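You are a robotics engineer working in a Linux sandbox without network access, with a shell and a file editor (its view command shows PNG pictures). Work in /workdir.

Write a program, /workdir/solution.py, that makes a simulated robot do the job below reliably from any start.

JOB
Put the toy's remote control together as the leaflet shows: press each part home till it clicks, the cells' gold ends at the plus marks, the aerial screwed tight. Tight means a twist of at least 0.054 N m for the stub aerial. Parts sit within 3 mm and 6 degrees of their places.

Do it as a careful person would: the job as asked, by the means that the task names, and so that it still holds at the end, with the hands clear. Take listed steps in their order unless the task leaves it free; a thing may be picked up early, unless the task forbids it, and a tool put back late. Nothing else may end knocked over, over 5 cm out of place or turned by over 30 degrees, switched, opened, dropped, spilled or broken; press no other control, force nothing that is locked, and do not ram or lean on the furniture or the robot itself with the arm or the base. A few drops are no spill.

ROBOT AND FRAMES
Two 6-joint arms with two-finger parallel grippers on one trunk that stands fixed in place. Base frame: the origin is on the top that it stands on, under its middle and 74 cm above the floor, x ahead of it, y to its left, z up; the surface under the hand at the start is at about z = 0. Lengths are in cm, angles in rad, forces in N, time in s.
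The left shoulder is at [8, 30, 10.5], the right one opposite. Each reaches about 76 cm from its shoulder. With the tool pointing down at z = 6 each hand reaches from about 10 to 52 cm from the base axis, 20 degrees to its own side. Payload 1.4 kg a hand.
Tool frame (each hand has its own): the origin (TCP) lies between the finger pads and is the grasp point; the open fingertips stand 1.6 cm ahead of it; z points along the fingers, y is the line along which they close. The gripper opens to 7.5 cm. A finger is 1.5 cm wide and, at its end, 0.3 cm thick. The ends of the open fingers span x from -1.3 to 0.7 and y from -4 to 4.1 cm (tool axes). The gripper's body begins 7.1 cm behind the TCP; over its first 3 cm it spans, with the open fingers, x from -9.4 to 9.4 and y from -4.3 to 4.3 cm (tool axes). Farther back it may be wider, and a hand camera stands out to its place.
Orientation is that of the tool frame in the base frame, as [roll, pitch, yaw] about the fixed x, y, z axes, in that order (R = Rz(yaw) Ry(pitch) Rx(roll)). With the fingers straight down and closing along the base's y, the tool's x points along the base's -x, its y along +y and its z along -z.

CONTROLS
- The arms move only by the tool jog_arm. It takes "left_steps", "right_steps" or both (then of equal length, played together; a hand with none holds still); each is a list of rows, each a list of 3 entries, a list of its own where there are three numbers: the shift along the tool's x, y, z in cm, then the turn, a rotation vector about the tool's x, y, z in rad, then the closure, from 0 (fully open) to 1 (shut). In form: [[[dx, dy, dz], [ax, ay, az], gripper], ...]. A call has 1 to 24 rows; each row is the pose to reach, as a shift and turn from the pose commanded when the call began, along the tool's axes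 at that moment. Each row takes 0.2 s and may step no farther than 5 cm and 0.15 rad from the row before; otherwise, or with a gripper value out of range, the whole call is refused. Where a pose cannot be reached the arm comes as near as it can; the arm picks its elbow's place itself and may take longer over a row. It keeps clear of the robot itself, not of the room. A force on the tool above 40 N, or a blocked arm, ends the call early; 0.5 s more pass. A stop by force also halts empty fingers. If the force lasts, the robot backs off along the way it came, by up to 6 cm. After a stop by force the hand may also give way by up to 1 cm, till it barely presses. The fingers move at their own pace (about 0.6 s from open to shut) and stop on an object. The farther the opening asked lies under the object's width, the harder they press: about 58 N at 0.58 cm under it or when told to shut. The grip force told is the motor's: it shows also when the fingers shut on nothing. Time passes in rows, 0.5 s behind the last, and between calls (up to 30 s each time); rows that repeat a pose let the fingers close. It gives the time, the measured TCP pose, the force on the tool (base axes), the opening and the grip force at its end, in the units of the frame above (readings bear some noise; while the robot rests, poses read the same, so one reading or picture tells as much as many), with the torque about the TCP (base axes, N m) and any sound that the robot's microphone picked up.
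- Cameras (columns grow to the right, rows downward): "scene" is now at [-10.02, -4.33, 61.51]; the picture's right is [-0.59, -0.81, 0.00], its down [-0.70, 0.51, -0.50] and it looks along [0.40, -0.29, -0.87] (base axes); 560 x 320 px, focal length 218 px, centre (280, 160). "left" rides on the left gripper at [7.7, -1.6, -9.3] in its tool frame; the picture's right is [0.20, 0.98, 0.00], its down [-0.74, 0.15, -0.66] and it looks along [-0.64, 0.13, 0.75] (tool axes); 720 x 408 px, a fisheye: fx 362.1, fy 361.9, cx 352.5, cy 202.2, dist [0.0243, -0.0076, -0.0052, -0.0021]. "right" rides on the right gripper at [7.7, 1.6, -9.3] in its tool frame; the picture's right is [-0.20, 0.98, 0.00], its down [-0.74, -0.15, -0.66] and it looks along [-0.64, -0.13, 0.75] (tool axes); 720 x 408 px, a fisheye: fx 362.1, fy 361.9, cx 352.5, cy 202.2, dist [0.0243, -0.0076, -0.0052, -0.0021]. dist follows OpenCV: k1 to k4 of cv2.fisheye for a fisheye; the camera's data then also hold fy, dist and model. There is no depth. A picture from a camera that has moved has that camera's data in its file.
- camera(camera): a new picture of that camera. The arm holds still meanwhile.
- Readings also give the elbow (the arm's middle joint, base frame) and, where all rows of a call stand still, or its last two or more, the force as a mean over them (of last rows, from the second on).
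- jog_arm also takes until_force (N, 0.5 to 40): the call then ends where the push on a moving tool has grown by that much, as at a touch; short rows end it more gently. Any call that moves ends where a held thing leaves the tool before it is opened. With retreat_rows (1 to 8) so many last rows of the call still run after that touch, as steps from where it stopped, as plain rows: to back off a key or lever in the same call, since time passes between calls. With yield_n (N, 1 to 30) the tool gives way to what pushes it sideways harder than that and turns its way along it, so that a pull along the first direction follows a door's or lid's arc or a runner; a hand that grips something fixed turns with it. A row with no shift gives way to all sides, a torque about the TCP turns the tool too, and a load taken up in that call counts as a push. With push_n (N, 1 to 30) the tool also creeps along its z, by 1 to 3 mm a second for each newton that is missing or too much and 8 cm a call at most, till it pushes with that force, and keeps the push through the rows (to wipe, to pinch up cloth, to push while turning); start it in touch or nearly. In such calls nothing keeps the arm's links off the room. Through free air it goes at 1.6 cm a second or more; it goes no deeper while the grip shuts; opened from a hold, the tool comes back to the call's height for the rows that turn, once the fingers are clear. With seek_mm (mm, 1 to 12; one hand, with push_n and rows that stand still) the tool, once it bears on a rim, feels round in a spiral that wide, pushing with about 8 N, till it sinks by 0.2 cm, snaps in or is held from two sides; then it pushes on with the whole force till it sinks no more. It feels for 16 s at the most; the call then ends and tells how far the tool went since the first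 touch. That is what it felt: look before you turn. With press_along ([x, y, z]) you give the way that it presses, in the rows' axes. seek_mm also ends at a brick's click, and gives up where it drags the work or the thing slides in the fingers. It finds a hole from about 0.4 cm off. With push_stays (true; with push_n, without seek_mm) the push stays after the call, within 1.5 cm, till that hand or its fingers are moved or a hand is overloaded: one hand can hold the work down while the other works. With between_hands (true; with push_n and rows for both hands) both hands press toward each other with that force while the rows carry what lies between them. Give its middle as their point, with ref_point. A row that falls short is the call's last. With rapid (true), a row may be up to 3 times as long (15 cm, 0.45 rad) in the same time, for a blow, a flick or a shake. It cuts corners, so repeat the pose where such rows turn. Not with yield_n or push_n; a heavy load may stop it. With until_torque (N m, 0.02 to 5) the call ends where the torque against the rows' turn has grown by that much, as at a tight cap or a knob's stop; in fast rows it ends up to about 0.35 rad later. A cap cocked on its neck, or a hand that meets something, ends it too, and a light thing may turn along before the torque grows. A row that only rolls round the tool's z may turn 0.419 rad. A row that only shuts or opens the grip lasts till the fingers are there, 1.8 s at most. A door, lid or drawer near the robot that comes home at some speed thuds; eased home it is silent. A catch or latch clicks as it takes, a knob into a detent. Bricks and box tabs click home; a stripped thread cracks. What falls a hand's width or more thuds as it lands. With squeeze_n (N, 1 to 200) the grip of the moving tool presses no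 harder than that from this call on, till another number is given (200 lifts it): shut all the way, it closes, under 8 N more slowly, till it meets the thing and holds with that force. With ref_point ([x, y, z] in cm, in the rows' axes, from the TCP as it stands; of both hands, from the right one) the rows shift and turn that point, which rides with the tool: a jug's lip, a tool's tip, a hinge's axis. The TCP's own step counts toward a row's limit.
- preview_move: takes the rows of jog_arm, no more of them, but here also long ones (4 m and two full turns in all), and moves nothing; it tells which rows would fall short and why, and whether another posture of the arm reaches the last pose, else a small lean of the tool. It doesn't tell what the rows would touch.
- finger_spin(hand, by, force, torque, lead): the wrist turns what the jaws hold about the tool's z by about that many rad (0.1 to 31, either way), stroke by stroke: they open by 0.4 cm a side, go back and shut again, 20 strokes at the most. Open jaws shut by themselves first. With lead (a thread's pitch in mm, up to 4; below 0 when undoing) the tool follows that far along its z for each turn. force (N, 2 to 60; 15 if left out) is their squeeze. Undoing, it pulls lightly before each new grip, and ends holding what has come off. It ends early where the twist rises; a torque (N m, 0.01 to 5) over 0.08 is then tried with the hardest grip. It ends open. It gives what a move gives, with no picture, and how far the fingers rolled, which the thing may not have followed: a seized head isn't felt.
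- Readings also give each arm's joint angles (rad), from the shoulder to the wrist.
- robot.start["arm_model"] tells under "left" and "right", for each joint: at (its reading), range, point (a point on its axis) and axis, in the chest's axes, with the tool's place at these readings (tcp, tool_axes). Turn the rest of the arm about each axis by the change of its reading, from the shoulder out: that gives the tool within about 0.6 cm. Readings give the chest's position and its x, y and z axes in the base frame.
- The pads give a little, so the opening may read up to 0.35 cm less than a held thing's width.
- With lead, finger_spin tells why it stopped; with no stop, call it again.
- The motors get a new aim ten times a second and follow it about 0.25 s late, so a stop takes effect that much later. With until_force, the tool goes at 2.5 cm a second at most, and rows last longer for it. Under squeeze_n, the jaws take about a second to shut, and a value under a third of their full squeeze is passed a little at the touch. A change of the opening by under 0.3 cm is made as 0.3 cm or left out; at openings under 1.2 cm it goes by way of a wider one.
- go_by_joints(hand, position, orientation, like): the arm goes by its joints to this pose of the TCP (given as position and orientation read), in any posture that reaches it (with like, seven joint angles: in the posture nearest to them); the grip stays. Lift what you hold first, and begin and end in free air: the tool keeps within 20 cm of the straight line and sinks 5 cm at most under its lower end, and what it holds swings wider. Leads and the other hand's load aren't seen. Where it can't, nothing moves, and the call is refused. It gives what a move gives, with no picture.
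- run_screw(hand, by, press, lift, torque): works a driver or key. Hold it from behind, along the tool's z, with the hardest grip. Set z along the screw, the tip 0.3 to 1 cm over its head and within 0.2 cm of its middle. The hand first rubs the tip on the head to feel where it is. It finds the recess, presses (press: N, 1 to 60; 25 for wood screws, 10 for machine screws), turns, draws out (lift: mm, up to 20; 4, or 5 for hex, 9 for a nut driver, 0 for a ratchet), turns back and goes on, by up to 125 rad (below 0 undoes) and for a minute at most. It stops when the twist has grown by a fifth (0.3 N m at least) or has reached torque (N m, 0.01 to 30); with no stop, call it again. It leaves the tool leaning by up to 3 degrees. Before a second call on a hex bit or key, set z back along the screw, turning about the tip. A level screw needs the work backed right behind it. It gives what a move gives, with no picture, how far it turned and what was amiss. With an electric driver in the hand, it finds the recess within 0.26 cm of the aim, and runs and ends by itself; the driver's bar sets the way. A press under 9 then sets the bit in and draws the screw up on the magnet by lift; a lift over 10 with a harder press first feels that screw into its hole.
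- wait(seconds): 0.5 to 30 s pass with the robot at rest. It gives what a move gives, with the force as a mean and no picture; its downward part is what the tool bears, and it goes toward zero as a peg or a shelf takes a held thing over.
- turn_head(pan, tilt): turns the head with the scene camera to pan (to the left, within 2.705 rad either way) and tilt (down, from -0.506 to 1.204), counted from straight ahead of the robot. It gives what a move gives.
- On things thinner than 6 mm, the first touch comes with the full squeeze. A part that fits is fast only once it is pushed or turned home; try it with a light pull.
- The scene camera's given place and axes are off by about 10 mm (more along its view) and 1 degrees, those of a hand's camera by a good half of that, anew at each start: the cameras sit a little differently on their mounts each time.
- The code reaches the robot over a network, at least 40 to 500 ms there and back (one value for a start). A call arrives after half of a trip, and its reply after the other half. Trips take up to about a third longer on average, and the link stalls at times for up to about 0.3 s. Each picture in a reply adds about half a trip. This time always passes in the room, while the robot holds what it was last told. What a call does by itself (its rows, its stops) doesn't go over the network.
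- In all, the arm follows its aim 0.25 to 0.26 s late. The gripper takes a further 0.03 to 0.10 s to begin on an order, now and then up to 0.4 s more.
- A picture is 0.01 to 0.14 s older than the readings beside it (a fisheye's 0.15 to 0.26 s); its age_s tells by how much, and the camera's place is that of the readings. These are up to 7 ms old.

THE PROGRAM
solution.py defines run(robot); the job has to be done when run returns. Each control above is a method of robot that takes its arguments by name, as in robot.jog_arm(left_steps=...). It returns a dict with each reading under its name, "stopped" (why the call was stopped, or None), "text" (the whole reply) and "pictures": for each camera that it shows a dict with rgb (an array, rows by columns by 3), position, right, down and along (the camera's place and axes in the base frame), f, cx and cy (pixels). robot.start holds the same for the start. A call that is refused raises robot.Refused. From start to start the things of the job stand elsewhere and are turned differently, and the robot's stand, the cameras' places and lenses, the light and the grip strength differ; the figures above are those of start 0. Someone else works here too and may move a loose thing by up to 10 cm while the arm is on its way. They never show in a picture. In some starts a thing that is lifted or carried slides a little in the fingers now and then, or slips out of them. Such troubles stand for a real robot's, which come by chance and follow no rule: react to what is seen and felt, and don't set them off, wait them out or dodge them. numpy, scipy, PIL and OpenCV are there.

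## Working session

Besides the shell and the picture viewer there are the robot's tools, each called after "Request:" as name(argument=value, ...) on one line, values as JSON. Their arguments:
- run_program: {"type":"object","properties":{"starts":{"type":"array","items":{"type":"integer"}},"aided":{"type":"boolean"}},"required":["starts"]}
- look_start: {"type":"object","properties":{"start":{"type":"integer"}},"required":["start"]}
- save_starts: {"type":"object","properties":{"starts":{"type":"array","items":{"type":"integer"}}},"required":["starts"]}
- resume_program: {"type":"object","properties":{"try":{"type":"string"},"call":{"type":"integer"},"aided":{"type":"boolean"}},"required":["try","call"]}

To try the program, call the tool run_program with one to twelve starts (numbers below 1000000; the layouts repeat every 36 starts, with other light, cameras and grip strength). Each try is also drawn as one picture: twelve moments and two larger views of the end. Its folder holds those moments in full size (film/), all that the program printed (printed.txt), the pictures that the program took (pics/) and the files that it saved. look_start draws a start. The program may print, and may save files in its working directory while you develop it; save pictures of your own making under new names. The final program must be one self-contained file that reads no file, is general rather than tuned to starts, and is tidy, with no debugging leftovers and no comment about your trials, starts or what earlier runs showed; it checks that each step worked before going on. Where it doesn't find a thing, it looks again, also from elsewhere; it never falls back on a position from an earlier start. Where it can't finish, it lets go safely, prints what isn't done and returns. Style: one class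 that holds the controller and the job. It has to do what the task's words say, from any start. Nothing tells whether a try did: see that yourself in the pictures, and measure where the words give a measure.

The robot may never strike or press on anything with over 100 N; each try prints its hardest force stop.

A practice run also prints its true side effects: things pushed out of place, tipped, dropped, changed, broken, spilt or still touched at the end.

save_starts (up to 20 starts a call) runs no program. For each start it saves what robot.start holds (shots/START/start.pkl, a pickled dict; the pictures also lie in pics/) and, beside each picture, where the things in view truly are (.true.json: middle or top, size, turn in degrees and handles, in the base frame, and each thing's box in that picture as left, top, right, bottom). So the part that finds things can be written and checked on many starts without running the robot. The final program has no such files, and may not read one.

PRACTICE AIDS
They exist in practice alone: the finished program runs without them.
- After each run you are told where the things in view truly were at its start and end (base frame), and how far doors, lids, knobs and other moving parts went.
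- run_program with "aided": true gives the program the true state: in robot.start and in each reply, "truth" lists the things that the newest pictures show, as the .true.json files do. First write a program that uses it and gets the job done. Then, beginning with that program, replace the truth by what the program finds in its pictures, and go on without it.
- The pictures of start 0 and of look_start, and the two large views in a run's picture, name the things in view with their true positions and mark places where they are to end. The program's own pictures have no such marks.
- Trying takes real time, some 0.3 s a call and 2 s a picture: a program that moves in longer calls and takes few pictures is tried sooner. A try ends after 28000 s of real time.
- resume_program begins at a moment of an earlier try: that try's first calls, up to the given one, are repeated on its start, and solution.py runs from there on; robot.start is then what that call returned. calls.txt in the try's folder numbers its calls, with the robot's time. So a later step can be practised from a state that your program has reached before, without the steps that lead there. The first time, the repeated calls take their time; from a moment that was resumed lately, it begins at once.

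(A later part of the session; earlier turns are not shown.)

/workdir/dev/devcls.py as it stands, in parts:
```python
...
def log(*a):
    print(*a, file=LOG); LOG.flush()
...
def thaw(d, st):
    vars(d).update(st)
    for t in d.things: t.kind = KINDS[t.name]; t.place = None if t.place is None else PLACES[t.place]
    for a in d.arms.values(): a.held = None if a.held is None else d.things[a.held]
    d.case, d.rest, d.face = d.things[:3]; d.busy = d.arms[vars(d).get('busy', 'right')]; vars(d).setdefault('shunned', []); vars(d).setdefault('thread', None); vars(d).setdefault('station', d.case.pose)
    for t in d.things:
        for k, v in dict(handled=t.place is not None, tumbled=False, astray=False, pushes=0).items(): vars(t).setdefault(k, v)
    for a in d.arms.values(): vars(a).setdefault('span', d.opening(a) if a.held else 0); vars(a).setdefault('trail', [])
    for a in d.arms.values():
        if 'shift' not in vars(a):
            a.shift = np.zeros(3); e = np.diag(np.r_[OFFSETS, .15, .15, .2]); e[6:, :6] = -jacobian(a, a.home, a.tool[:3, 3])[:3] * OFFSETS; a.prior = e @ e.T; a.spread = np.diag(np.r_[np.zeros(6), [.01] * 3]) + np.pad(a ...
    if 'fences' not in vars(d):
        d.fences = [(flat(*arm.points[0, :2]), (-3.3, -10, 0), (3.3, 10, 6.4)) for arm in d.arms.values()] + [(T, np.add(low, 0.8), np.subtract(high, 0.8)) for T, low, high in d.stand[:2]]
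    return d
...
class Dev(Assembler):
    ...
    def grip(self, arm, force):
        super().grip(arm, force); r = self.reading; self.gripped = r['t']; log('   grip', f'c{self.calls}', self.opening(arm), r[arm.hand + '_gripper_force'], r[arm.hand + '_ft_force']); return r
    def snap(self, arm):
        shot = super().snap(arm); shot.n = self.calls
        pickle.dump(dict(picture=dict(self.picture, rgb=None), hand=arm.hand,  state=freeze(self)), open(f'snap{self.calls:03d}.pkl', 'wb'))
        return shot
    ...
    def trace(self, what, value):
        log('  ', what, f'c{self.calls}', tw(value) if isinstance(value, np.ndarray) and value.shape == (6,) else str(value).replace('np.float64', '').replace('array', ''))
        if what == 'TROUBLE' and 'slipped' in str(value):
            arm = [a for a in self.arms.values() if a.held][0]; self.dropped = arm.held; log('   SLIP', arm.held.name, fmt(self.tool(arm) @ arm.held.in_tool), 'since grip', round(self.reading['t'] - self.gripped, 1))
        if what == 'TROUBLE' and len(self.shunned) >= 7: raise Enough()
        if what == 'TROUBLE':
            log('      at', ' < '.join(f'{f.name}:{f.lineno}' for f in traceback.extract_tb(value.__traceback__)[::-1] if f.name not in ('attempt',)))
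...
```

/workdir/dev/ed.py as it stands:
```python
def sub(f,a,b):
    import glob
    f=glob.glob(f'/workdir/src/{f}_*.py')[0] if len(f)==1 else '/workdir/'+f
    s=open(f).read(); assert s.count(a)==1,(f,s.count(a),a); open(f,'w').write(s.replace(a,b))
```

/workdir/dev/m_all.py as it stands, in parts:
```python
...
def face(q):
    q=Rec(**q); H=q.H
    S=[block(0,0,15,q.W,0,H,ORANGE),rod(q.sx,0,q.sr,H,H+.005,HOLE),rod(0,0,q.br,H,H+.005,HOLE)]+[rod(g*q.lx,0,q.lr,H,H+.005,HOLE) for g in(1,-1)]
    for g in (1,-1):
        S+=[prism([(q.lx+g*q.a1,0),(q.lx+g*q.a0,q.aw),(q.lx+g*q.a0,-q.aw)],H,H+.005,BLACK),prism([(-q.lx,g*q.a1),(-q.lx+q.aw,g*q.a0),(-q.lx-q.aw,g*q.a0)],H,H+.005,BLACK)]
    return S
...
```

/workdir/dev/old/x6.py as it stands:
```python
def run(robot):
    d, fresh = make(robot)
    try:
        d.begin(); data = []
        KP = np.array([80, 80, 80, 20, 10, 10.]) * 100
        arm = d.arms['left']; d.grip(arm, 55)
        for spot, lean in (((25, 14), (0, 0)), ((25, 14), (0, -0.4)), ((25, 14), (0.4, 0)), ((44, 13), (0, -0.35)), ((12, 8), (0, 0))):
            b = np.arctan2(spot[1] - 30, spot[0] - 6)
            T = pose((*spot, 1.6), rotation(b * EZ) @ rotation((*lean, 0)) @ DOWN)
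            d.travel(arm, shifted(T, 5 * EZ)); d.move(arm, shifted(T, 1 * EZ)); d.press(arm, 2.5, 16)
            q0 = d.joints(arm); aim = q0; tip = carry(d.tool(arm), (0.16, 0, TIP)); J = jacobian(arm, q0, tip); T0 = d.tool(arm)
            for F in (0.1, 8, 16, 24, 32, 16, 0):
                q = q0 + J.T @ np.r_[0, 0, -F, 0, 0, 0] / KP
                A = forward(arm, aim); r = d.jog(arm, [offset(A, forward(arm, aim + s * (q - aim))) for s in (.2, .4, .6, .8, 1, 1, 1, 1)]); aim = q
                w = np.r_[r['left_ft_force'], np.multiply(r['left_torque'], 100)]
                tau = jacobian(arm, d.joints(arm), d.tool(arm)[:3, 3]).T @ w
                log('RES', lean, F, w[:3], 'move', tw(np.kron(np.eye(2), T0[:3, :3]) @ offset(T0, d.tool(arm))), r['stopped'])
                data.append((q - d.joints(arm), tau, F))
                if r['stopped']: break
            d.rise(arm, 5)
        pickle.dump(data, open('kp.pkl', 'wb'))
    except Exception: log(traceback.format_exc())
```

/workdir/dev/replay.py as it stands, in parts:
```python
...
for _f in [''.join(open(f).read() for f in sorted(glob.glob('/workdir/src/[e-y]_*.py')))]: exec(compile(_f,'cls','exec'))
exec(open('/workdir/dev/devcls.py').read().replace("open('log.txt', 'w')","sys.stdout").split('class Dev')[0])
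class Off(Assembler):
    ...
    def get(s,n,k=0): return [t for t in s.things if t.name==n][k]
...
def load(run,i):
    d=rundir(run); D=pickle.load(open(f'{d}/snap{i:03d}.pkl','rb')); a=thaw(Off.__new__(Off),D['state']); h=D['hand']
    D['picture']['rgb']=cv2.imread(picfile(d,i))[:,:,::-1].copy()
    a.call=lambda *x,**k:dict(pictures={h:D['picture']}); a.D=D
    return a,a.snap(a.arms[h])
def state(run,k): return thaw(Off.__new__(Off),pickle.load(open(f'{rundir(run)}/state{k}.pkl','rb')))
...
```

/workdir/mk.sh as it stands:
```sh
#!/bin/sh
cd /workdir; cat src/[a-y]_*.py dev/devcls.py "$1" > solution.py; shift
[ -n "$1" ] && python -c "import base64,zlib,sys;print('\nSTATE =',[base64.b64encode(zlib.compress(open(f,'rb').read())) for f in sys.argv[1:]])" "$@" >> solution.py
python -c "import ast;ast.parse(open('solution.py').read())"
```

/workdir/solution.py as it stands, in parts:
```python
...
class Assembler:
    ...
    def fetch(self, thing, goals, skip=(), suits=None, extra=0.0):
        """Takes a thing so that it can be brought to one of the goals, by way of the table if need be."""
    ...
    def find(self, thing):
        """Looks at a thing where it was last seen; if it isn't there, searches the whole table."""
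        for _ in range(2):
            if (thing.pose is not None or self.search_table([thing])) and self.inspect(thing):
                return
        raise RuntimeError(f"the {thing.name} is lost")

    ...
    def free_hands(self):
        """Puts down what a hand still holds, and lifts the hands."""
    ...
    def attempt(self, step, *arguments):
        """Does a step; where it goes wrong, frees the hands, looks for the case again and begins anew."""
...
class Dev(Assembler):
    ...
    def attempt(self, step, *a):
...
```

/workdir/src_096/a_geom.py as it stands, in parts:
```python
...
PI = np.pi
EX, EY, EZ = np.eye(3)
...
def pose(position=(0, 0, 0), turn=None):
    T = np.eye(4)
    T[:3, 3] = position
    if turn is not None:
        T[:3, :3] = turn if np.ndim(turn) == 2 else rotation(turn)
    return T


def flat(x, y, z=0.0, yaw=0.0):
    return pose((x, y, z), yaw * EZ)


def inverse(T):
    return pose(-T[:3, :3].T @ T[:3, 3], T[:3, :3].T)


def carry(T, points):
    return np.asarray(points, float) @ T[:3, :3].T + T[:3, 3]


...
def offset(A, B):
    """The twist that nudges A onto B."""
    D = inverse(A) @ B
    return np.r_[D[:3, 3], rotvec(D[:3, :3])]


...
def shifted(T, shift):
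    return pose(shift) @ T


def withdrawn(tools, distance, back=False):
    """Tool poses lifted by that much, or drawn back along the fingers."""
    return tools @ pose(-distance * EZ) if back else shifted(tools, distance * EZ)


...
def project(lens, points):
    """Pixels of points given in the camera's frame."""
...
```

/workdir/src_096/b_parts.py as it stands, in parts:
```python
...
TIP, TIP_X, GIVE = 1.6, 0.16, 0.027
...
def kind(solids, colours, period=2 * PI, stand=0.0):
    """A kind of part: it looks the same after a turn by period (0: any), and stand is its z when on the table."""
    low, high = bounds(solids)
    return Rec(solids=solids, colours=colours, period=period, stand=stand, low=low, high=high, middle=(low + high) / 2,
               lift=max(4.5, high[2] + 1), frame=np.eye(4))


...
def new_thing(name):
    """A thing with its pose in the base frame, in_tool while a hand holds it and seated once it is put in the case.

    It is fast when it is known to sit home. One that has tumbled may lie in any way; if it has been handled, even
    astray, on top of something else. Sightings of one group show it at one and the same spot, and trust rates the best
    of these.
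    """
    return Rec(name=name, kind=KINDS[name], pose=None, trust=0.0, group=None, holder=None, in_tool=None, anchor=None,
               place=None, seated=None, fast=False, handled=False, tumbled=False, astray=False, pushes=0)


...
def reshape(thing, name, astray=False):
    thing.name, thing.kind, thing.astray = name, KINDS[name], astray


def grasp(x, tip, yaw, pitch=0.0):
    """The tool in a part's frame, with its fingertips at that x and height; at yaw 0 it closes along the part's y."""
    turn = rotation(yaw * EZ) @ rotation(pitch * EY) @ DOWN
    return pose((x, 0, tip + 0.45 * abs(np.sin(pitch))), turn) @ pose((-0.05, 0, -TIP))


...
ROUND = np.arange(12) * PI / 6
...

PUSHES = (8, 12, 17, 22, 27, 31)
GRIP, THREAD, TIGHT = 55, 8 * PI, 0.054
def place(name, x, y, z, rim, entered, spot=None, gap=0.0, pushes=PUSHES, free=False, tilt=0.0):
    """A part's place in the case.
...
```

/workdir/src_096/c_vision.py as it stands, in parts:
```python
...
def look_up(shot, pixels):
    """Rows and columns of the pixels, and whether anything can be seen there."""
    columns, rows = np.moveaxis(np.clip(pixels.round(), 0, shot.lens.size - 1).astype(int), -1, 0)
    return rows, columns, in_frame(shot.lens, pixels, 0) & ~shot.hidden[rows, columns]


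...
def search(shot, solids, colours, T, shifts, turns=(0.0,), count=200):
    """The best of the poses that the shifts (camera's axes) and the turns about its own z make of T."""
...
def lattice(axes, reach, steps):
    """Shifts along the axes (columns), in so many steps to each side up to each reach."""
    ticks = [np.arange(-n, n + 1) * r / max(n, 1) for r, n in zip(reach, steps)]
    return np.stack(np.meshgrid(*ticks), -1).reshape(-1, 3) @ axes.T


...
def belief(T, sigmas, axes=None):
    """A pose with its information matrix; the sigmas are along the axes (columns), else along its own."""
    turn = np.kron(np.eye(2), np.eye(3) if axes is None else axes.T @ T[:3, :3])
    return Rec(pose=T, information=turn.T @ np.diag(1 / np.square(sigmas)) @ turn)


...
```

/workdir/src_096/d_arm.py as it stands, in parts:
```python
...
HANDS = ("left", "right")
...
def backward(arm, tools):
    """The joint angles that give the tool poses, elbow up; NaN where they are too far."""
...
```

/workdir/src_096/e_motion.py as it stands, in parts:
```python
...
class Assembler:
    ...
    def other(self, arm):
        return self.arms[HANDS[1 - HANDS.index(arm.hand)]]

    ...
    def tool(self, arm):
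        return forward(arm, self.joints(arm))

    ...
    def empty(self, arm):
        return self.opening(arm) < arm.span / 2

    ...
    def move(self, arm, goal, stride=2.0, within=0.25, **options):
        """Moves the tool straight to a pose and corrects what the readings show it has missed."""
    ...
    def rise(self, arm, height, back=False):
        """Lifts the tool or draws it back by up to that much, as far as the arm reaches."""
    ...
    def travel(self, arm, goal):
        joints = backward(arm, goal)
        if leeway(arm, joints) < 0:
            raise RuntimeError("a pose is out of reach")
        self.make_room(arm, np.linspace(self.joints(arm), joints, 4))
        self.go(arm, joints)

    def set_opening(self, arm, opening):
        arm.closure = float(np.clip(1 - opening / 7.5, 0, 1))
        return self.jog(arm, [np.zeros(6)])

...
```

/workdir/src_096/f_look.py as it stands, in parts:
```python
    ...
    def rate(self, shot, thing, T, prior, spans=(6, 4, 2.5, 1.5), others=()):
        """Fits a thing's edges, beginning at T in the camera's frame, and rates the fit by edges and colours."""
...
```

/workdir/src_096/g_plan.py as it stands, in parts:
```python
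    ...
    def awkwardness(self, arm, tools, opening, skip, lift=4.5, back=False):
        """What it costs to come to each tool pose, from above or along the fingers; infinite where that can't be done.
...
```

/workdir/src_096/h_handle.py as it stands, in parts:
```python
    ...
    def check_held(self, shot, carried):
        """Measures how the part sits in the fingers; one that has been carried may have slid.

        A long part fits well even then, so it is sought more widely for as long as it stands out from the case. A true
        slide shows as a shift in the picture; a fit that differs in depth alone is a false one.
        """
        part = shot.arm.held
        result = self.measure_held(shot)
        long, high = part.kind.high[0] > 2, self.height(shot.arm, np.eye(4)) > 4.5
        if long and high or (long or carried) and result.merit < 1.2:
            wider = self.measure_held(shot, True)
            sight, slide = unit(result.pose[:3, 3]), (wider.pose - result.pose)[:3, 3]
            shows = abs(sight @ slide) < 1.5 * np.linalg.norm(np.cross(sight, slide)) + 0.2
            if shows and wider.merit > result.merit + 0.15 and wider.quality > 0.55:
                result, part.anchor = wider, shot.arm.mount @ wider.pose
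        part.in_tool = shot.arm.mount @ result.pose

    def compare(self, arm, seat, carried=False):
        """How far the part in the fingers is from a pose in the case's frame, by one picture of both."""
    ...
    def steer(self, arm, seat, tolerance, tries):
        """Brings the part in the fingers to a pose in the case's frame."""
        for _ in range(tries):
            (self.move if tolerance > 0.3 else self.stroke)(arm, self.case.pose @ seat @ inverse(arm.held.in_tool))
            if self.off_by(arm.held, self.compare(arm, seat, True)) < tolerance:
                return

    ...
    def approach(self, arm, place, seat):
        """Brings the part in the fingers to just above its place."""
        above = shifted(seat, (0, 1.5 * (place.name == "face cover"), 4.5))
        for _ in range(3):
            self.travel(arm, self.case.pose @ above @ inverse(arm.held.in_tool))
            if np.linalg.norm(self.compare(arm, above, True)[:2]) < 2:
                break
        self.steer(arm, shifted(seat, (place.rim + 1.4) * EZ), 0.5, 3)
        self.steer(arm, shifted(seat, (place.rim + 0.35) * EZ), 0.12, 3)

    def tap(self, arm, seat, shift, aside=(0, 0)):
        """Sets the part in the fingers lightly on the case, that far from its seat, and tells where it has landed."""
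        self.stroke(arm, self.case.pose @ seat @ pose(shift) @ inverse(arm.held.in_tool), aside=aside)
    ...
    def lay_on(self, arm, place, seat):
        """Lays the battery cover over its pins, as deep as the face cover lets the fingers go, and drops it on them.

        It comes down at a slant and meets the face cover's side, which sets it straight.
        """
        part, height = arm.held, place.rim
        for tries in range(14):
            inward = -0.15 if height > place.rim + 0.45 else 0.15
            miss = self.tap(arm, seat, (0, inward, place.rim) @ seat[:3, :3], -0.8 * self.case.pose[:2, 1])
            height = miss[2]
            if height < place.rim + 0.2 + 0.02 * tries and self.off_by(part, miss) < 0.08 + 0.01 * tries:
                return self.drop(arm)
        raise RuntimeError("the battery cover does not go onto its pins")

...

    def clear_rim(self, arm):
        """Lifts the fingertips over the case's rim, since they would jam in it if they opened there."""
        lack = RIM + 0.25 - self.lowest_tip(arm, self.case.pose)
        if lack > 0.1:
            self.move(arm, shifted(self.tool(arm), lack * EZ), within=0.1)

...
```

```bash
cd /workdir && grep -n "^def backward" -A32 src/d_arm.py; grep -n "^def withdrawn" -A6 src/*.py; grep -n "^def lattice" -A6 src/*.py;  grep -n "^def within_reach" -A12 src/*.py; cat > dev/t_pass.py <<'E'
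exec(open('/workdir/dev/replay.py').read())
a=state('98:313',922); part=a.get('battery cover')
print(a.arms['left'].limits if hasattr(a.arms['left'],'limits') else vars(a.arms['left']).keys())
FLIP=pose(1.19*EZ,PI*EX)
t0=time.time()
spots=lattice(np.eye(3),(8,8,4),(1,1,1))+(32,0,24)
for gh in HANDS:
  giver=a.arms[gh]; taker=a.other(giver); side=1 if gh=='left' else -1
  for pitch in (0,0.4,-0.4):
    g=grasp(-3,0.8,0,pitch)
    opts=[(s,turn,roll) for s in range(len(spots)) for turn in np.arange(8)*PI/4 for roll in (0,)]
    poses=np.array([pose(spots[s],-side*PI/2*EX)@flat(0,0,0,turn) for s,turn,roll in opts])
    hs=[(yaw,p) for yaw in (0,PI) for p in (0,0.3,-0.3,0.6,-0.6)]
    holds=np.array([FLIP@grasp(3,0.3,*h) for h in hs])
    cg=a.awkwardness(giver,poses@g,2.35,[part],8,True)
    ct=a.awkwardness(taker,(poses[:,None]@holds).reshape(-1,4,4),5.5,[part],10,True).reshape(len(poses),-1)
    c=cg[:,None]+ct
    k,h=np.unravel_index(c.argmin(),c.shape)
    print(gh,pitch,np.isfinite(cg).sum(),np.isfinite(c).sum(),(c<0.3).sum(),c.min(),spots[opts[k][0]],np.degrees(opts[k][1]),hs[h],backward(giver,poses[k]@g),backward(taker,poses[k]@holds[h]))
    print('   by turn',[round(c.reshape(len(spots),8,-1)[:,j].min(),2) for j in range(8)], 'by hold', c.min(0).round(2))
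print(time.time()-t0)
E
python dev/t_pass.py
```

```text
68:def backward(arm, tools):
69-    """The joint angles that give the tool poses, elbow up; NaN where they are too far."""
70-    base, centre = arm.points[[0, 4]]
71-    spot = tools[..., :3, :3] @ carry(inverse(arm.tool), centre) + tools[..., :3, 3] - base
72-    yaw = np.arctan2(spot[..., 1], spot[..., 0])
73-    M = turns_about(EZ, -yaw) @ tools[..., :3, :3] @ DOWN
74-    pitch = np.arctan2(M[..., 0, 2], M[..., 2, 2])
75-    lean, roll = np.arcsin(np.clip(M[..., 1, 2], -1, 1)), -np.arctan2(M[..., 1, 0], M[..., 1, 1])
76-    start, upper, fore, last = [link[2] + 1j * link[0] for link in np.diff(arm.points[:5], axis=0)]
77-    goal = spot[..., 2] + 1j * np.hypot(spot[..., 0], spot[..., 1]) - start - last * np.exp(1j * pitch)
78-    cosine = (abs(goal) ** 2 - abs(upper) ** 2 - abs(fore) ** 2) / (2 * abs(upper * fore))
79-    bend = np.where(abs(cosine) <= 1, np.arccos(np.clip(cosine, -1, 1)), np.nan) - np.angle(fore / upper)
80-    with np.errstate(invalid="ignore"):
81-        swing = np.angle(goal / (upper + fore * np.exp(1j * bend)))
82-    return arm.home + np.stack([yaw, swing, bend, wrap(pitch - swing - bend), lean, roll], -1)
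83-
84-
85-def leeway(arm, joints):
86-    """How far true joint angles stay inside the joints' ranges."""
87-    read = joints - arm.bias
88-    return np.nan_to_num(np.minimum(read - arm.low, arm.high - read).min(-1), nan=-1.0)
89-
90-
91-def jacobian(arm, joints, point):
92-    """Shift of a point that rides with the tool and turn of the tool, in the base's axes, for each joint."""
93-    motions = link_motions(arm.points, AXES, joints - arm.home)
94-    axes = np.einsum("kij,kj->ki", motions[:, :3, :3], AXES)
95-    pivots = np.einsum("kij,kj->ki", motions[:, :3, :3], arm.points) + motions[:, :3, 3]
96-    return np.c_[np.cross(axes, point - pivots), axes].T
97-
98-
99-def sensitivity(arm, joints, point):
100-    """The same for each of the arm's errors."""
src/a_geom.py:79:def withdrawn(tools, distance, back=False):
src/a_geom.py-80-    """Tool poses lifted by that much, or drawn back along the fingers."""
src/a_geom.py-81-    return tools @ pose(-distance * EZ) if back else shifted(tools, distance * EZ)
src/a_geom.py-82-
src/a_geom.py-83-
src/a_geom.py-84-def outline(T, half):
src/a_geom.py-85-    """The corners of a rectangle about T, seen from above."""
src/c_vision.py:101:def lattice(axes, reach, steps):
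src/c_vision.py-102-    """Shifts along the axes (columns), in so many steps to each side up to each reach."""
src/c_vision.py-103-    ticks = [np.arange(-n, n + 1) * r / max(n, 1) for r, n in zip(reach, steps)]
src/c_vision.py-104-    return np.stack(np.meshgrid(*ticks), -1).reshape(-1, 3) @ axes.T
src/c_vision.py-105-
src/c_vision.py-106-
src/c_vision.py-107-def visible_edges(shot, solids, T, others, spacing):
src/d_arm.py:159:def within_reach(arm, tool):
src/d_arm.py-160-    """The tool leant outward about its fingertips, as little as the wrist needs."""
src/d_arm.py-161-    tips = pose(carry(tool, TIP * EZ))
src/d_arm.py-162-    axis = unit(np.cross(tips[:3, 3] - arm.points[0], EZ))
src/d_arm.py-163-    tools = np.array([tips @ pose(turn=lean * axis) @ inverse(tips) @ tool for lean in np.arange(0, 0.45, 0.05)])
src/d_arm.py-164-    return tools[np.argmax(leeway(arm, backward(arm, tools)) > 0.02)]
src/d_arm.py-165-
src/d_arm.py-166-
src/d_arm.py-167-def paced(poses, stride):
src/d_arm.py-168-    """Rows along a dense path that keep within a row's limits and begin and end gently."""
src/d_arm.py-169-    steps = np.array([offset(a, b) for a, b in zip(poses, poses[1:])])
src/d_arm.py-170-    effort = np.maximum(np.linalg.norm(steps[:, :3], axis=1) / stride, np.linalg.norm(steps[:, 3:], axis=1) / 0.13)
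src/d_arm.py-171-    total = np.r_[0, np.cumsum(effort + 1e-9)]
dict_keys(['home', 'points', 'tool', 'low', 'high', 'links', 'centres', 'radii', 'bias', 'shift', 'prior', 'spread', 'hand', 'closure', 'held', 'span', 'caution', 'trail', 'white', 'mount'])
left 0 88 225 58 0.0 [24. -8. 28.] 0.0 (0, -0.6) [-0.79 -0.23  2.38 -0.58  2.35 -1.57] [ 0.35 -0.82  2.65 -0.26  0.95  1.57]
   by turn [np.float64(0.0), np.float64(inf), np.float64(inf), np.float64(inf), np.float64(0.0), np.float64(0.0), np.float64(0.24), np.float64(0.28)] by hold [0.18 0.06 0.28 0.   0.   0.51 0.15 0.09 0.   0.  ]
left 0.4 79 209 145 0.0 [32. -8. 20.] 225.0 (0, 0.6) [-0.85 -0.11  2.28 -0.29  1.99  0.95] [ 0.63 -0.66  2.32  0.37  1.12 -1.09]
   by turn [np.float64(inf), np.float64(inf), np.float64(inf), np.float64(inf), np.float64(0.0), np.float64(0.0), np.float64(0.0), np.float64(0.42)] by hold [0.   0.   0.25 0.    inf 0.   0.68 0.    inf 0.  ]
left -0.4 38 150 81 0.0 [24. -8. 28.] 0.0 (0, -0.6) [-1.02 -0.46  2.52 -0.49  1.72 -1.57] [ 0.35 -0.82  2.65 -0.26  0.95  1.57]
   by turn [np.float64(0.0), np.float64(0.0), np.float64(inf), np.float64(inf), np.float64(inf), np.float64(inf), np.float64(inf), np.float64(inf)] by hold [0.46  inf 0.    inf 0.   0.   0.    inf 0.    inf]
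right 0 90 222 55 0.0 [32.  8. 20.] 135.0 (0, 0.6) [ 0.65  0.09  2.4  -0.92  0.65 -0.79] [-0.66 -0.67  2.32  0.37  1.99  1.08]
   by turn [np.float64(0.0), np.float64(0.25), np.float64(0.22), np.float64(0.0), np.float64(0.0), np.float64(inf), np.float64(inf), np.float64(inf)] by hold [0.16 0.22 0.25 0.   0.   0.52 0.21 0.14 0.   0.  ]
right 0.4 81 224 141 0.0 [24. -8. 20.] 135.0 (0, 0) [ 0.46 -0.88  2.64  0.21  0.79 -1.11] [-1.04 -0.31  2.55 -0.67  2.1   0.79]
   by turn [np.float64(0.72), np.float64(0.72), np.float64(0.0), np.float64(0.0), np.float64(0.0), np.float64(inf), np.float64(inf), np.float64(inf)] by hold [0.   0.   0.21 0.   0.72 0.   3.17 0.    inf 0.  ]
right -0.4 36 144 75 0.0 [32. -8. 20.] 315.0 (3.141592653589793, 0.6) [ 0.12 -0.41  2.47  0.13  0.49  1.75] [-0.98 -0.05  2.11 -0.08  1.7   0.94]
   by turn [np.float64(0.0), np.float64(inf), np.float64(inf), np.float64(inf), np.float64(inf), np.float64(inf), np.float64(inf), np.float64(0.0)] by hold [0.39  inf 0.    inf 0.   0.   0.    inf 0.    inf]
2.356337308883667
```

```bash
cd /workdir && cp -r src src_096b && cat > /tmp/e1.py <<'E'
exec(open('dev/ed.py').read())
sub('h','''        part.in_tool = shot.arm.mount @ result.pose

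''','''        part.in_tool, part.shown = shot.arm.mount @ result.pose, max(part.shown, result.quality)

''')
sub('h','''        """Brings the part in the fingers to just above its place."""
        above = shifted(seat, (0, 1.5 * (place.name == "face cover"), 4.5))
''','''        """Brings the part in the fingers to just above its place. It has to show where the fingers should hold it."""
        above, arm.held.shown = shifted(seat, (0, 1.5 * (place.name == "face cover"), 4.5)), 0.0
''')
sub('h','''        self.steer(arm, shifted(seat, (place.rim + 0.35) * EZ), 0.12, 3)
''','''        self.steer(arm, shifted(seat, (place.rim + 0.35) * EZ), 0.12, 3)
        if arm.held.shown < 0.3 and len(self.shunned) < 3:
            raise RuntimeError(f"the {place.name} sits askew in the fingers")
''')
sub('b','''    of these.
    """''','''    of these; shown rates the best one in the fingers.
    """''')
sub('b','''tumbled=False, astray=False, pushes=0)''','''tumbled=False, astray=False, pushes=0, shown=0.0)''')
sub('h','''        part, height = arm.held, place.rim
        for tries in range(14):
''','''        part, height = arm.held, place.rim
        if self.shunned and self.shows_bore(self.snap(arm)):
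            self.turn_over(arm)
            raise RuntimeError("the battery cover lay upside down")
        for tries in range(14):
''')
sub('h','''    def clear_rim(self, arm):
''','''    def shows_bore(self, shot):
        """Tells whether the battery cover in the fingers shows a dark bore at the near end of its upper face."""
        T = inverse(shot.arm.mount) @ shot.arm.held.in_tool
        patch = lattice(np.eye(3), (0.45, 0.6, 0), (7, 9, 0)) + (6.7 * np.sign(inverse(T)[0, 3]), 0, 1.19)
        rows, columns, _ = look_up(shot, project(shot.lens, carry(T, patch)))
        self.trace("bore", np.percentile(shot.light[rows, columns], (5, 60)))
        return np.ptp(np.percentile(shot.light[rows, columns], (5, 60))) > 0.45

    def meeting(self, giver):
        """A pose in the air for the cover that a hand holds, and the other hand's hold on its far face and end."""
        part, roll = giver.held, PI / 2 if giver.hand == "right" else -PI / 2
        poses = np.array([pose(spot + (32, 0, 20), roll * EX) @ flat(0, 0, 0, yaw)
                          for spot in lattice(np.eye(3), (8, 8, 4), (1, 1, 1)) for yaw in ROUND])
        end = -carry(inverse(part.in_tool), TIP * EZ)[0]
        ways = np.array([(yaw, pitch) for yaw in (0, PI) for pitch in (0, 0.3, -0.3, 0.6, -0.6)])
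        holds = np.array([OVER @ grasp(end, 0.3, *way) for way in ways])
        costs = self.awkwardness(self.other(giver), (poses[:, None] @ holds).reshape(-1, 4, 4), 5.5, [part], 10, True)
        costs = costs.reshape(len(poses), -1) + abs(ways[:, 1])
        costs += self.awkwardness(giver, poses @ inverse(part.in_tool), 5.5, [part], 8, True)[:, None]
        if not np.isfinite(costs.min()):
            raise RuntimeError("the hands have no room to meet")
        where, way = np.unravel_index(costs.argmin(), costs.shape)
        return poses[where], holds[way]

    def turn_over(self, giver):
        """Passes the battery cover to the other hand, which takes it from behind and so holds it the other way up."""
        part, taker = giver.held, self.other(giver)
        T, hold = self.meeting(giver)
        self.rise(giver, 4.5)
        self.travel(giver, T @ inverse(part.in_tool))
        self.set_opening(taker, 5.5)
        self.travel(taker, withdrawn(T @ hold, 10, True))
        T = self.tool(giver) @ part.in_tool
        for distance in (4, 1.5, 0):
            self.move(taker, withdrawn(T @ hold, distance, True), 1.0)
            shot = self.snap(taker)
            expected = inverse(shot.camera) @ T
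            _, guess = search(shot, part.kind.solids, part.kind.colours, expected,
                              lattice(expected[:3, :3], (1, 1.5, 1), (2, 6, 2)))
            result = self.rate(shot, part, guess, belief(expected, [1] * 3 + [0.06] * 3), (10, 6, 4, 2.5, 1.5))
            self.trace("meet", (round(result.quality, 2), round(result.score, 2), offset(expected, result.pose)))
            if result.quality > 0.45:
                T = shot.camera @ result.pose
        giver.held = None
        self.grip(taker, GRIP)
        if abs(taker.span - giver.span) < 0.35 or self.empty(giver):
            part.in_tool = part.anchor = inverse(hold) @ OVER
            giver, taker = taker, giver
        giver.held, part.holder = part, giver.hand
        self.set_opening(taker, 5.5)
        self.rise(taker, 8, True)

    def clear_rim(self, arm):
''')
sub('b','''PUSHES = (8, 12''','''# The battery cover turned over, in its own frame.
OVER = pose(1.19 * EZ, PI * EX)

PUSHES = (8, 12''')
sub('dev/devcls.py','astray=False, pushes=0)','astray=False, pushes=0, shown=0.0)')
E
python /tmp/e1.py && cat > dev/t_bore.py <<'E'
exec(open('/workdir/dev/replay.py').read())
import re,sys
part=int(sys.argv[1]); rows=[]
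class O(Off):
    pass
dirs=[d for d in sorted(glob.glob('/workdir/runs/0[7-9]*_start*')) if 78<=int(os.path.basename(d)[:3])<=99 and os.path.exists(d+'/log.txt')]
for d in dirs[part::2]:
    L=open(d+'/log.txt').read().split('\n'); run=f'{int(os.path.basename(d)[:3])}:{d.split("start")[1]}'
    done=0
    for i,l in enumerate(L):
        if l.startswith('   TAP') and 'battery cover' in L[i-2] and 'truth' in L[i+1]:
            t=eval(L[i+1].strip()[6:])
            if not t: continue
            up=t[0][3]>90; n=int(l.split()[1][1:])
            if not up and done: continue
            done=1
            try: a,shot=load(run,n)
            except Exception as e: continue
            v=[]; a.trace=lambda w,x:v.append(x)
            a.check_held(shot,False); a.shows_bore(shot); rows.append((up,float(np.ptp(v[-1])),run,n))
pickle.dump(rows,open(f'/tmp/b{part}.pkl','wb'))
E
(timeout 500 python dev/t_bore.py 0 & timeout 500 python dev/t_bore.py 1; wait) 2>&1 | tail; python - <<'E'
import pickle,numpy as np
R=sorted(pickle.load(open('/tmp/b0.pkl','rb'))+pickle.load(open('/tmp/b1.pkl','rb')))
a=[r for r in R if not r[0]]; b=[r for r in R if r[0]]
print(len(a),np.round([r[1] for r in a],2)[::5],a[-5:]); print(len(b),[(round(r[1],2),r[2]) for r in b])
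E
```

```text
96 [0.03 0.04 0.04 0.05 0.05 0.05 0.05 0.06 0.06 0.06 0.06 0.06 0.07 0.07
 0.07 0.08 0.09 0.09 0.11 0.15] [(False, 0.12921437025070187, '89:274', 1298), (False, 0.12993397116661076, '84:246', 1070), (False, 0.13941298723220819, '82:237', 893), (False, 0.1417179346084595, '80:210', 975), (False, 0.14667273759841915, '82:238', 1264)]
61 [(0.87, '98:313'), (0.88, '98:313'), (0.9, '98:313'), (0.92, '98:313'), (0.98, '98:313'), (1.03, '98:313'), (1.1, '78:197'), (1.13, '98:313'), (1.13, '78:197'), (1.14, '98:313'), (1.16, '78:197'), (1.16, '78:197'), (1.19, '98:313'), (1.25, '98:313'), (1.26, '78:197'), (1.26, '98:313'), (1.29, '98:313'), (1.29, '78:197'), (1.3, '78:197'), (1.3, '98:313'), (1.34, '78:197'), (1.35, '98:313'), (1.38, '98:313'), (1.39, '78:197'), (1.39, '78:197'), (1.42, '78:197'), (1.43, '78:197'), (1.44, '98:313'), (1.46, '78:197'), (1.47, '98:313'), (1.48, '78:197'), (1.48, '78:197'), (1.48, '78:197'), (1.5, '78:197'), (1.51, '78:197'), (1.51, '78:197'), (1.52, '78:197'), (1.55, '78:197'), (1.56, '78:197'), (1.57, '78:197'), (1.6, '78:197'), (1.6, '78:197'), (1.6, '78:197'), (1.6, '78:197'), (1.64, '98:313'), (1.64, '78:197'), (1.64, '78:197'), (1.64, '78:197'), (1.65, '78:197'), (1.66, '78:197'), (1.66, '78:197'), (1.66, '78:197'), (1.67, '78:197'), (1.68, '78:197'), (1.69, '78:197'), (1.7, '78:197'), (1.71, '98:313'), (1.73, '98:313'), (1.75, '78:197'), (1.76, '78:197'), (1.91, '98:313')]
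```

```bash
cd /workdir && cat > dev/x_pass.py <<'E'


class Exp(Dev):
    def flip(self, part):
        self.find(part)
        plan = self.fetch(part, [part.pose])
        log('BORE', self.shows_bore(self.snap(plan.arm)))
        self.turn_over(plan.arm)
        log('PASSED', plan.arm.hand, '->', part.holder, self.reading['left_ft_force'], self.reading['right_ft_force'])
        self.free_hands()
        self.find(part)
        log('RESULT', [(t['centre'], t['tilt']) for t in self.truth if t['name'] == 'battery cover'])
def run(robot):
    d = Exp(robot); d.limit = 500
    try:
        for arm in d.arms.values(): d.attempt(d.calibrate_camera, arm)
        d.attempt(d.survey); d.attempt(d.take_stock)
        part = d.get('battery cover')
        for k in range(2): d.attempt(d.flip, part)
    except Enough: log('ENOUGH')
    except Exception: log(traceback.format_exc()); print('CRASH')
    log('END', d.calls)
E
./mk.sh dev/x_pass.py; wc solution.py
```

```text
  2791  18346 151125 solution.py
```

Request:
run_program(starts=[0,1,2,3,4,5], aided=true)

```text
start 0: the program ran to its end; ended at 295 s after 164 calls; force stops 0; side effects: none; picture: runs/104_start0/film.png
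truly, at the start (base frame, cm): remote control case middle [22.7, -13.3, 1.7], turned -19.0 degrees; horn button middle [35.5, -25.3, 0.9], turned -48.0 degrees; battery cell middle [19.0, 7.9, 0.7], turned 19.0 degrees; battery cell middle [29.1, 6.5, 1.3], turned -52.0 degrees; circuit board middle [35.7, 6.9, 2.0], turned -113.0 degrees; lever switch middle [18.0, -26.5, 1.0], turned 47.0 degrees; lever switch middle [29.7, -33.3, 1.0], turned -152.0 degrees; radio module middle [27.1, -43.7, 0.5], turned -19.0 degrees; face cover middle [15.3, -56.9, 0.7], turned 169.0 degrees; lever knob middle [23.8, -23.9, 0.6], turned 22.0 degrees; stub aerial middle [27.4, 3.1, 4.2], turned -113.0 degrees; battery cover middle [42.3, -12.7, 0.6], turned 93.0 degrees; parts rest middle [32.4, 7.3, 0.8], turned -113.0 degrees; remote control leaflet middle [61.1, -8.8, 13.3], turned -91.0 degrees; core pin holder middle [31.0, 61.5, 1.0], turned -90.0 degrees
truly, at the end (base frame, cm): remote control case middle [22.7, -13.3, 1.7], turned -19.0 degrees; horn button middle [35.5, -25.3, 0.9], turned -48.0 degrees; battery cell middle [19.0, 7.9, 0.7], turned 19.0 degrees; battery cell middle [29.1, 6.5, 1.3], turned -52.0 degrees; circuit board middle [35.7, 6.9, 2.0], turned -113.0 degrees; lever switch middle [18.0, -26.5, 1.0], turned 47.0 degrees; lever switch middle [29.7, -33.3, 1.0], turned -152.0 degrees; radio module middle [27.1, -43.7, 0.5], turned -19.0 degrees; face cover middle [15.3, -56.9, 0.7], turned 169.0 degrees; lever knob middle [15.5, -44.7, 0.6], turned -28.0 degrees; lever knob middle [23.8, -23.9, 0.6], turned 22.0 degrees; stub aerial middle [27.4, 3.1, 4.2], turned -113.0 degrees; battery cover middle [20.2, -1.8, 0.6], turned 151.0 degrees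; parts rest middle [32.4, 7.3, 0.8], turned -113.0 degrees; remote control leaflet middle [61.1, -8.8, 13.3], turned -91.0 degrees

start 1: the program ran to its end; ended at 269 s after 150 calls; force stops 0; side effects: none; picture: runs/104_start1/film.png
truly, at the start (base frame, cm): remote control case middle [54.5, -39.1, 1.7], turned 35.0 degrees; horn button middle [32.9, -36.6, 0.9], turned 144.0 degrees; battery cell middle [5.2, -10.7, 0.7], turned 104.0 degrees; battery cell middle [11.3, -2.9, 0.7], turned 18.0 degrees; circuit board middle [15.7, 13.4, 2.0], turned -45.0 degrees; lever switch middle [30.4, -12.9, 1.0], turned -163.0 degrees; lever switch middle [40.7, -14.4, 1.0], turned -44.0 degrees; radio module middle [38.2, -20.1, 0.5], turned -32.0 degrees; face cover middle [22.4, -19.6, 0.7], turned 112.0 degrees; lever knob middle [31.7, 8.8, 0.6], turned 44.0 degrees; lever knob middle [48.1, -17.2, 0.6], turned -165.0 degrees; stub aerial middle [16.1, 4.2, 4.2], turned -45.0 degrees; battery cover middle [45.6, -6.2, 0.6], turned -50.0 degrees; parts rest middle [14.1, 10.5, 0.8], turned -45.0 degrees; remote control leaflet middle [52.0, 9.7, 13.3], turned -41.0 degrees
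truly, at the end (base frame, cm): remote control case middle [54.5, -39.1, 1.7], turned 35.0 degrees; horn button middle [32.9, -36.6, 0.9], turned 144.0 degrees; battery cell middle [5.2, -10.7, 0.7], turned 104.0 degrees; battery cell middle [11.3, -2.9, 0.7], turned 18.0 degrees; circuit board middle [15.7, 13.4, 2.0], turned -45.0 degrees; lever switch middle [30.4, -12.9, 1.0], turned -163.0 degrees; lever switch middle [40.7, -14.4, 1.0], turned -44.0 degrees; radio module middle [38.2, -20.1, 0.5], turned -32.0 degrees; face cover middle [22.4, -19.6, 0.7], turned 112.0 degrees; lever knob middle [31.7, 8.8, 0.6], turned 44.0 degrees; lever knob middle [48.1, -17.2, 0.6], turned -165.0 degrees; stub aerial middle [16.1, 4.2, 4.2], turned -45.0 degrees; battery cover middle [32.0, 0.0, 0.6], turned -150.0 degrees; parts rest middle [14.1, 10.5, 0.8], turned -45.0 degrees; remote control leaflet middle [52.0, 9.7, 13.3], turned -41.0 degrees

start 2: the program ran to its end; ended at 392 s after 188 calls; force stops 0; side effects: none; picture: runs/104_start2/film.png
truly, at the start (base frame, cm): remote control case middle [16.5, 0.7, 1.7], turned -170.0 degrees; horn button middle [32.3, -6.1, 0.9], turned 38.0 degrees; battery cell middle [17.1, 27.1, 1.1], turned 45.0 degrees; battery cell middle [34.4, 26.7, 0.7], turned -111.0 degrees; circuit board middle [27.7, 25.0, 2.0], turned -90.0 degrees; lever switch middle [21.4, -34.9, 1.0], turned 69.0 degrees; lever switch middle [19.6, -23.1, 1.0], turned 117.0 degrees; radio module middle [20.9, -13.3, 0.5], turned 64.0 degrees; face cover middle [45.1, -27.2, 0.7], turned 27.0 degrees; lever knob middle [37.0, 7.5, 0.6], turned -101.0 degrees; lever knob middle [25.6, -33.1, 0.6], turned 22.0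 degrees; stub aerial middle [21.5, 18.2, 4.2], turned -90.0 degrees; battery cover middle [7.4, 14.6, 0.6], turned 32.0 degrees; parts rest middle [24.5, 24.0, 0.8], turned -90.0 degrees; remote control leaflet middle [53.5, 11.1, 13.3], turned -93.0 degrees
truly, at the end (base frame, cm): remote control case middle [16.5, 0.7, 1.7], turned -170.0 degrees; horn button middle [32.3, -6.1, 0.9], turned 38.0 degrees; battery cell middle [17.1, 27.1, 1.1], turned 45.0 degrees; battery cell middle [34.4, 26.7, 0.7], turned -111.0 degrees; circuit board middle [27.7, 25.0, 2.0], turned -90.0 degrees; lever switch middle [21.4, -34.9, 1.0], turned 69.0 degrees; lever switch middle [19.6, -23.1, 1.0], turned 117.0 degrees; radio module middle [20.9, -13.3, 0.5], turned 64.0 degrees; face cover middle [45.1, -27.2, 0.7], turned 27.0 degrees; lever knob middle [37.0, 7.5, 0.6], turned -101.0 degrees; lever knob middle [25.6, -33.1, 0.6], turned 22.0 degrees; stub aerial middle [21.5, 18.2, 4.2], turned -90.0 degrees; battery cover middle [20.1, -7.9, 0.6], turned -180.0 degrees; parts rest middle [24.5, 24.0, 0.8], turned -90.0 degrees; remote control leaflet middle [53.5, 11.1, 13.3], turned -93.0 degrees

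start 3: the program ran to its end; ended at 279 s after 151 calls; force stops 0; side effects: none; picture: runs/104_start3/film.png
truly, at the start (base frame, cm): remote control case middle [28.4, -9.0, 1.7], turned 103.0 degrees; horn button middle [35.4, -23.2, 0.9], turned 109.0 degrees; battery cell middle [33.7, 15.8, 0.7], turned 147.0 degrees; battery cell middle [45.8, 15.3, 0.7], turned 71.0 degrees; circuit board middle [23.7, 23.2, 2.0], turned -69.0 degrees; lever switch middle [29.7, -21.1, 1.0], turned -51.0 degrees; lever switch middle [21.8, 2.4, 1.0], turned -39.0 degrees; radio module middle [36.7, -27.6, 0.5], turned -155.0 degrees; face cover middle [25.3, -36.3, 0.7], turned 93.0 degrees; stub aerial middle [20.3, 14.6, 4.2], turned -69.0 degrees; battery cover middle [39.6, -8.9, 0.6], turned 66.0 degrees; parts rest middle [21.1, 21.1, 0.8], turned -69.0 degrees; remote control leaflet middle [61.0, -0.7, 13.3], turned -89.0 degrees; core pin holder middle [31.0, 71.5, 1.0], turned -90.0 degrees
truly, at the end (base frame, cm): remote control case middle [28.4, -9.0, 1.7], turned 103.0 degrees; horn button middle [35.4, -23.2, 0.9], turned 109.0 degrees; battery cell middle [33.7, 15.8, 0.7], turned 147.0 degrees; battery cell middle [45.8, 15.3, 0.7], turned 71.0 degrees; circuit board middle [23.7, 23.2, 2.0], turned -69.0 degrees; lever switch middle [29.7, -21.1, 1.0], turned -51.0 degrees; lever switch middle [21.8, 2.4, 1.0], turned -39.0 degrees; radio module middle [36.7, -27.6, 0.5], turned -155.0 degrees; face cover middle [25.3, -36.3, 0.7], turned 93.0 degrees; stub aerial middle [20.3, 14.6, 4.2], turned -69.0 degrees; battery cover middle [40.1, -7.6, 0.6], turned 90.0 degrees; parts rest middle [21.1, 21.1, 0.8], turned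 -69.0 degrees; remote control leaflet middle [61.0, -0.7, 13.3], turned -89.0 degrees

start 4: the program ran to its end; ended at 266 s after 149 calls; force stops 0; side effects: none; picture: runs/104_start4/film.png
truly, at the start (base frame, cm): remote control case middle [32.7, -17.8, 1.7], turned 154.0 degrees; horn button middle [34.6, -51.2, 0.9], turned -162.0 degrees; battery cell middle [5.4, 10.8, 0.7], turned -175.0 degrees; battery cell middle [14.7, 9.2, 0.7], turned 174.0 degrees; circuit board middle [39.7, 7.4, 2.0], turned -79.0 degrees; lever switch middle [13.2, -44.1, 1.0], turned 174.0 degrees; radio module middle [37.8, -32.3, 0.5], turned 77.0 degrees; face cover middle [34.2, -41.8, 0.7], turned 160.0 degrees; lever knob middle [27.4, -27.2, 0.6], turned -77.0 degrees; lever knob middle [12.7, -17.9, 0.6], turned 82.0 degrees; stub aerial middle [34.9, -0.4, 4.2], turned -79.0 degrees; battery cover middle [15.6, -7.3, 0.6], turned 140.0 degrees; parts rest middle [36.7, 5.9, 0.8], turned -79.0 degrees; remote control leaflet middle [60.1, -9.4, 13.3], turned -94.0 degrees; core pin holder middle [31.0, 61.5, 1.0], turned -90.0 degrees
truly, at the end (base frame, cm): remote control case middle [32.7, -17.8, 1.7], turned 154.0 degrees; battery cell middle [5.4, 10.8, 0.7], turned -175.0 degrees; battery cell middle [14.7, 9.2, 0.7], turned 174.0 degrees; circuit board middle [39.7, 7.4, 2.0], turned -79.0 degrees; lever switch middle [13.2, -44.1, 1.0], turned 174.0 degrees; radio module middle [37.8, -32.3, 0.5], turned 77.0 degrees; lever knob middle [27.4, -27.2, 0.6], turned -77.0 degrees; lever knob middle [12.7, -17.9, 0.6], turned 82.0 degrees; stub aerial middle [34.9, -0.4, 4.2], turned -79.0 degrees; battery cover middle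 [20.4, -1.9, 0.6], turned -120.0 degrees; parts rest middle [36.7, 5.9, 0.8], turned -79.0 degrees; core pin holder middle [31.0, 61.5, 1.0], turned -90.0 degrees; remote control leaflet middle [60.1, -9.4, 13.3], turned -94.0 degrees

start 5: the program ran to its end; ended at 258 s after 142 calls; force stops 0; side effects: none; picture: runs/104_start5/film.png
truly, at the start (base frame, cm): remote control case middle [40.0, -24.9, 1.7], turned -17.0 degrees; horn button middle [20.5, -51.1, 0.9], turned -10.0 degrees; battery cell middle [9.4, 7.1, 0.7], turned 15.0 degrees; battery cell middle [17.9, 5.5, 0.7], turned 104.0 degrees; circuit board middle [40.3, 10.7, 2.0], turned -102.0 degrees; lever switch middle [22.2, -5.9, 1.0], turned 124.0 degrees; lever switch middle [12.2, -11.9, 1.0], turned 27.0 degrees; radio module middle [26.4, -1.4, 0.5], turned 11.0 degrees; face cover middle [22.5, -19.5, 0.7], turned -163.0 degrees; lever knob middle [32.8, -49.4, 0.6], turned -115.0 degrees; lever knob middle [46.0, -39.4, 0.6], turned -9.0 degrees; stub aerial middle [32.8, 5.4, 4.2], turned -102.0 degrees; battery cover middle [39.7, -8.0, 0.6], turned -75.0 degrees; remote control leaflet middle [60.9, -23.4, 13.3], turned -88.0 degrees; parts rest middle [37.0, 10.4, 0.8], turned -102.0 degrees; core pin holder middle [31.0, 61.5, 1.0], turned -90.0 degrees
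truly, at the end (base frame, cm): remote control case middle [40.0, -24.9, 1.7], turned -17.0 degrees; horn button middle [20.5, -51.1, 0.9], turned -10.0 degrees; battery cell middle [9.4, 7.1, 0.7], turned 15.0 degrees; battery cell middle [17.9, 5.5, 0.7], turned 104.0 degrees; circuit board middle [40.3, 10.7, 2.0], turned -102.0 degrees; lever switch middle [22.2, -5.9, 1.0], turned 124.0 degrees; lever switch middle [12.2, -11.9, 1.0], turned 27.0 degrees; radio module middle [26.4, -1.4, 0.5], turned 11.0 degrees; face cover middle [22.5, -19.5, 0.7], turned -163.0 degrees; stub aerial middle [32.8, 5.4, 4.2], turned -102.0 degrees; battery cover middle [40.1, -4.0, 0.6], turned 180.0 degrees; parts rest middle [37.0, 10.4, 0.8], turned -102.0 degrees; remote control leaflet middle [60.9, -23.4, 13.3], turned -88.0 degrees; core pin holder middle [31.0, 61.5, 1.0], turned -90.0 degrees
```

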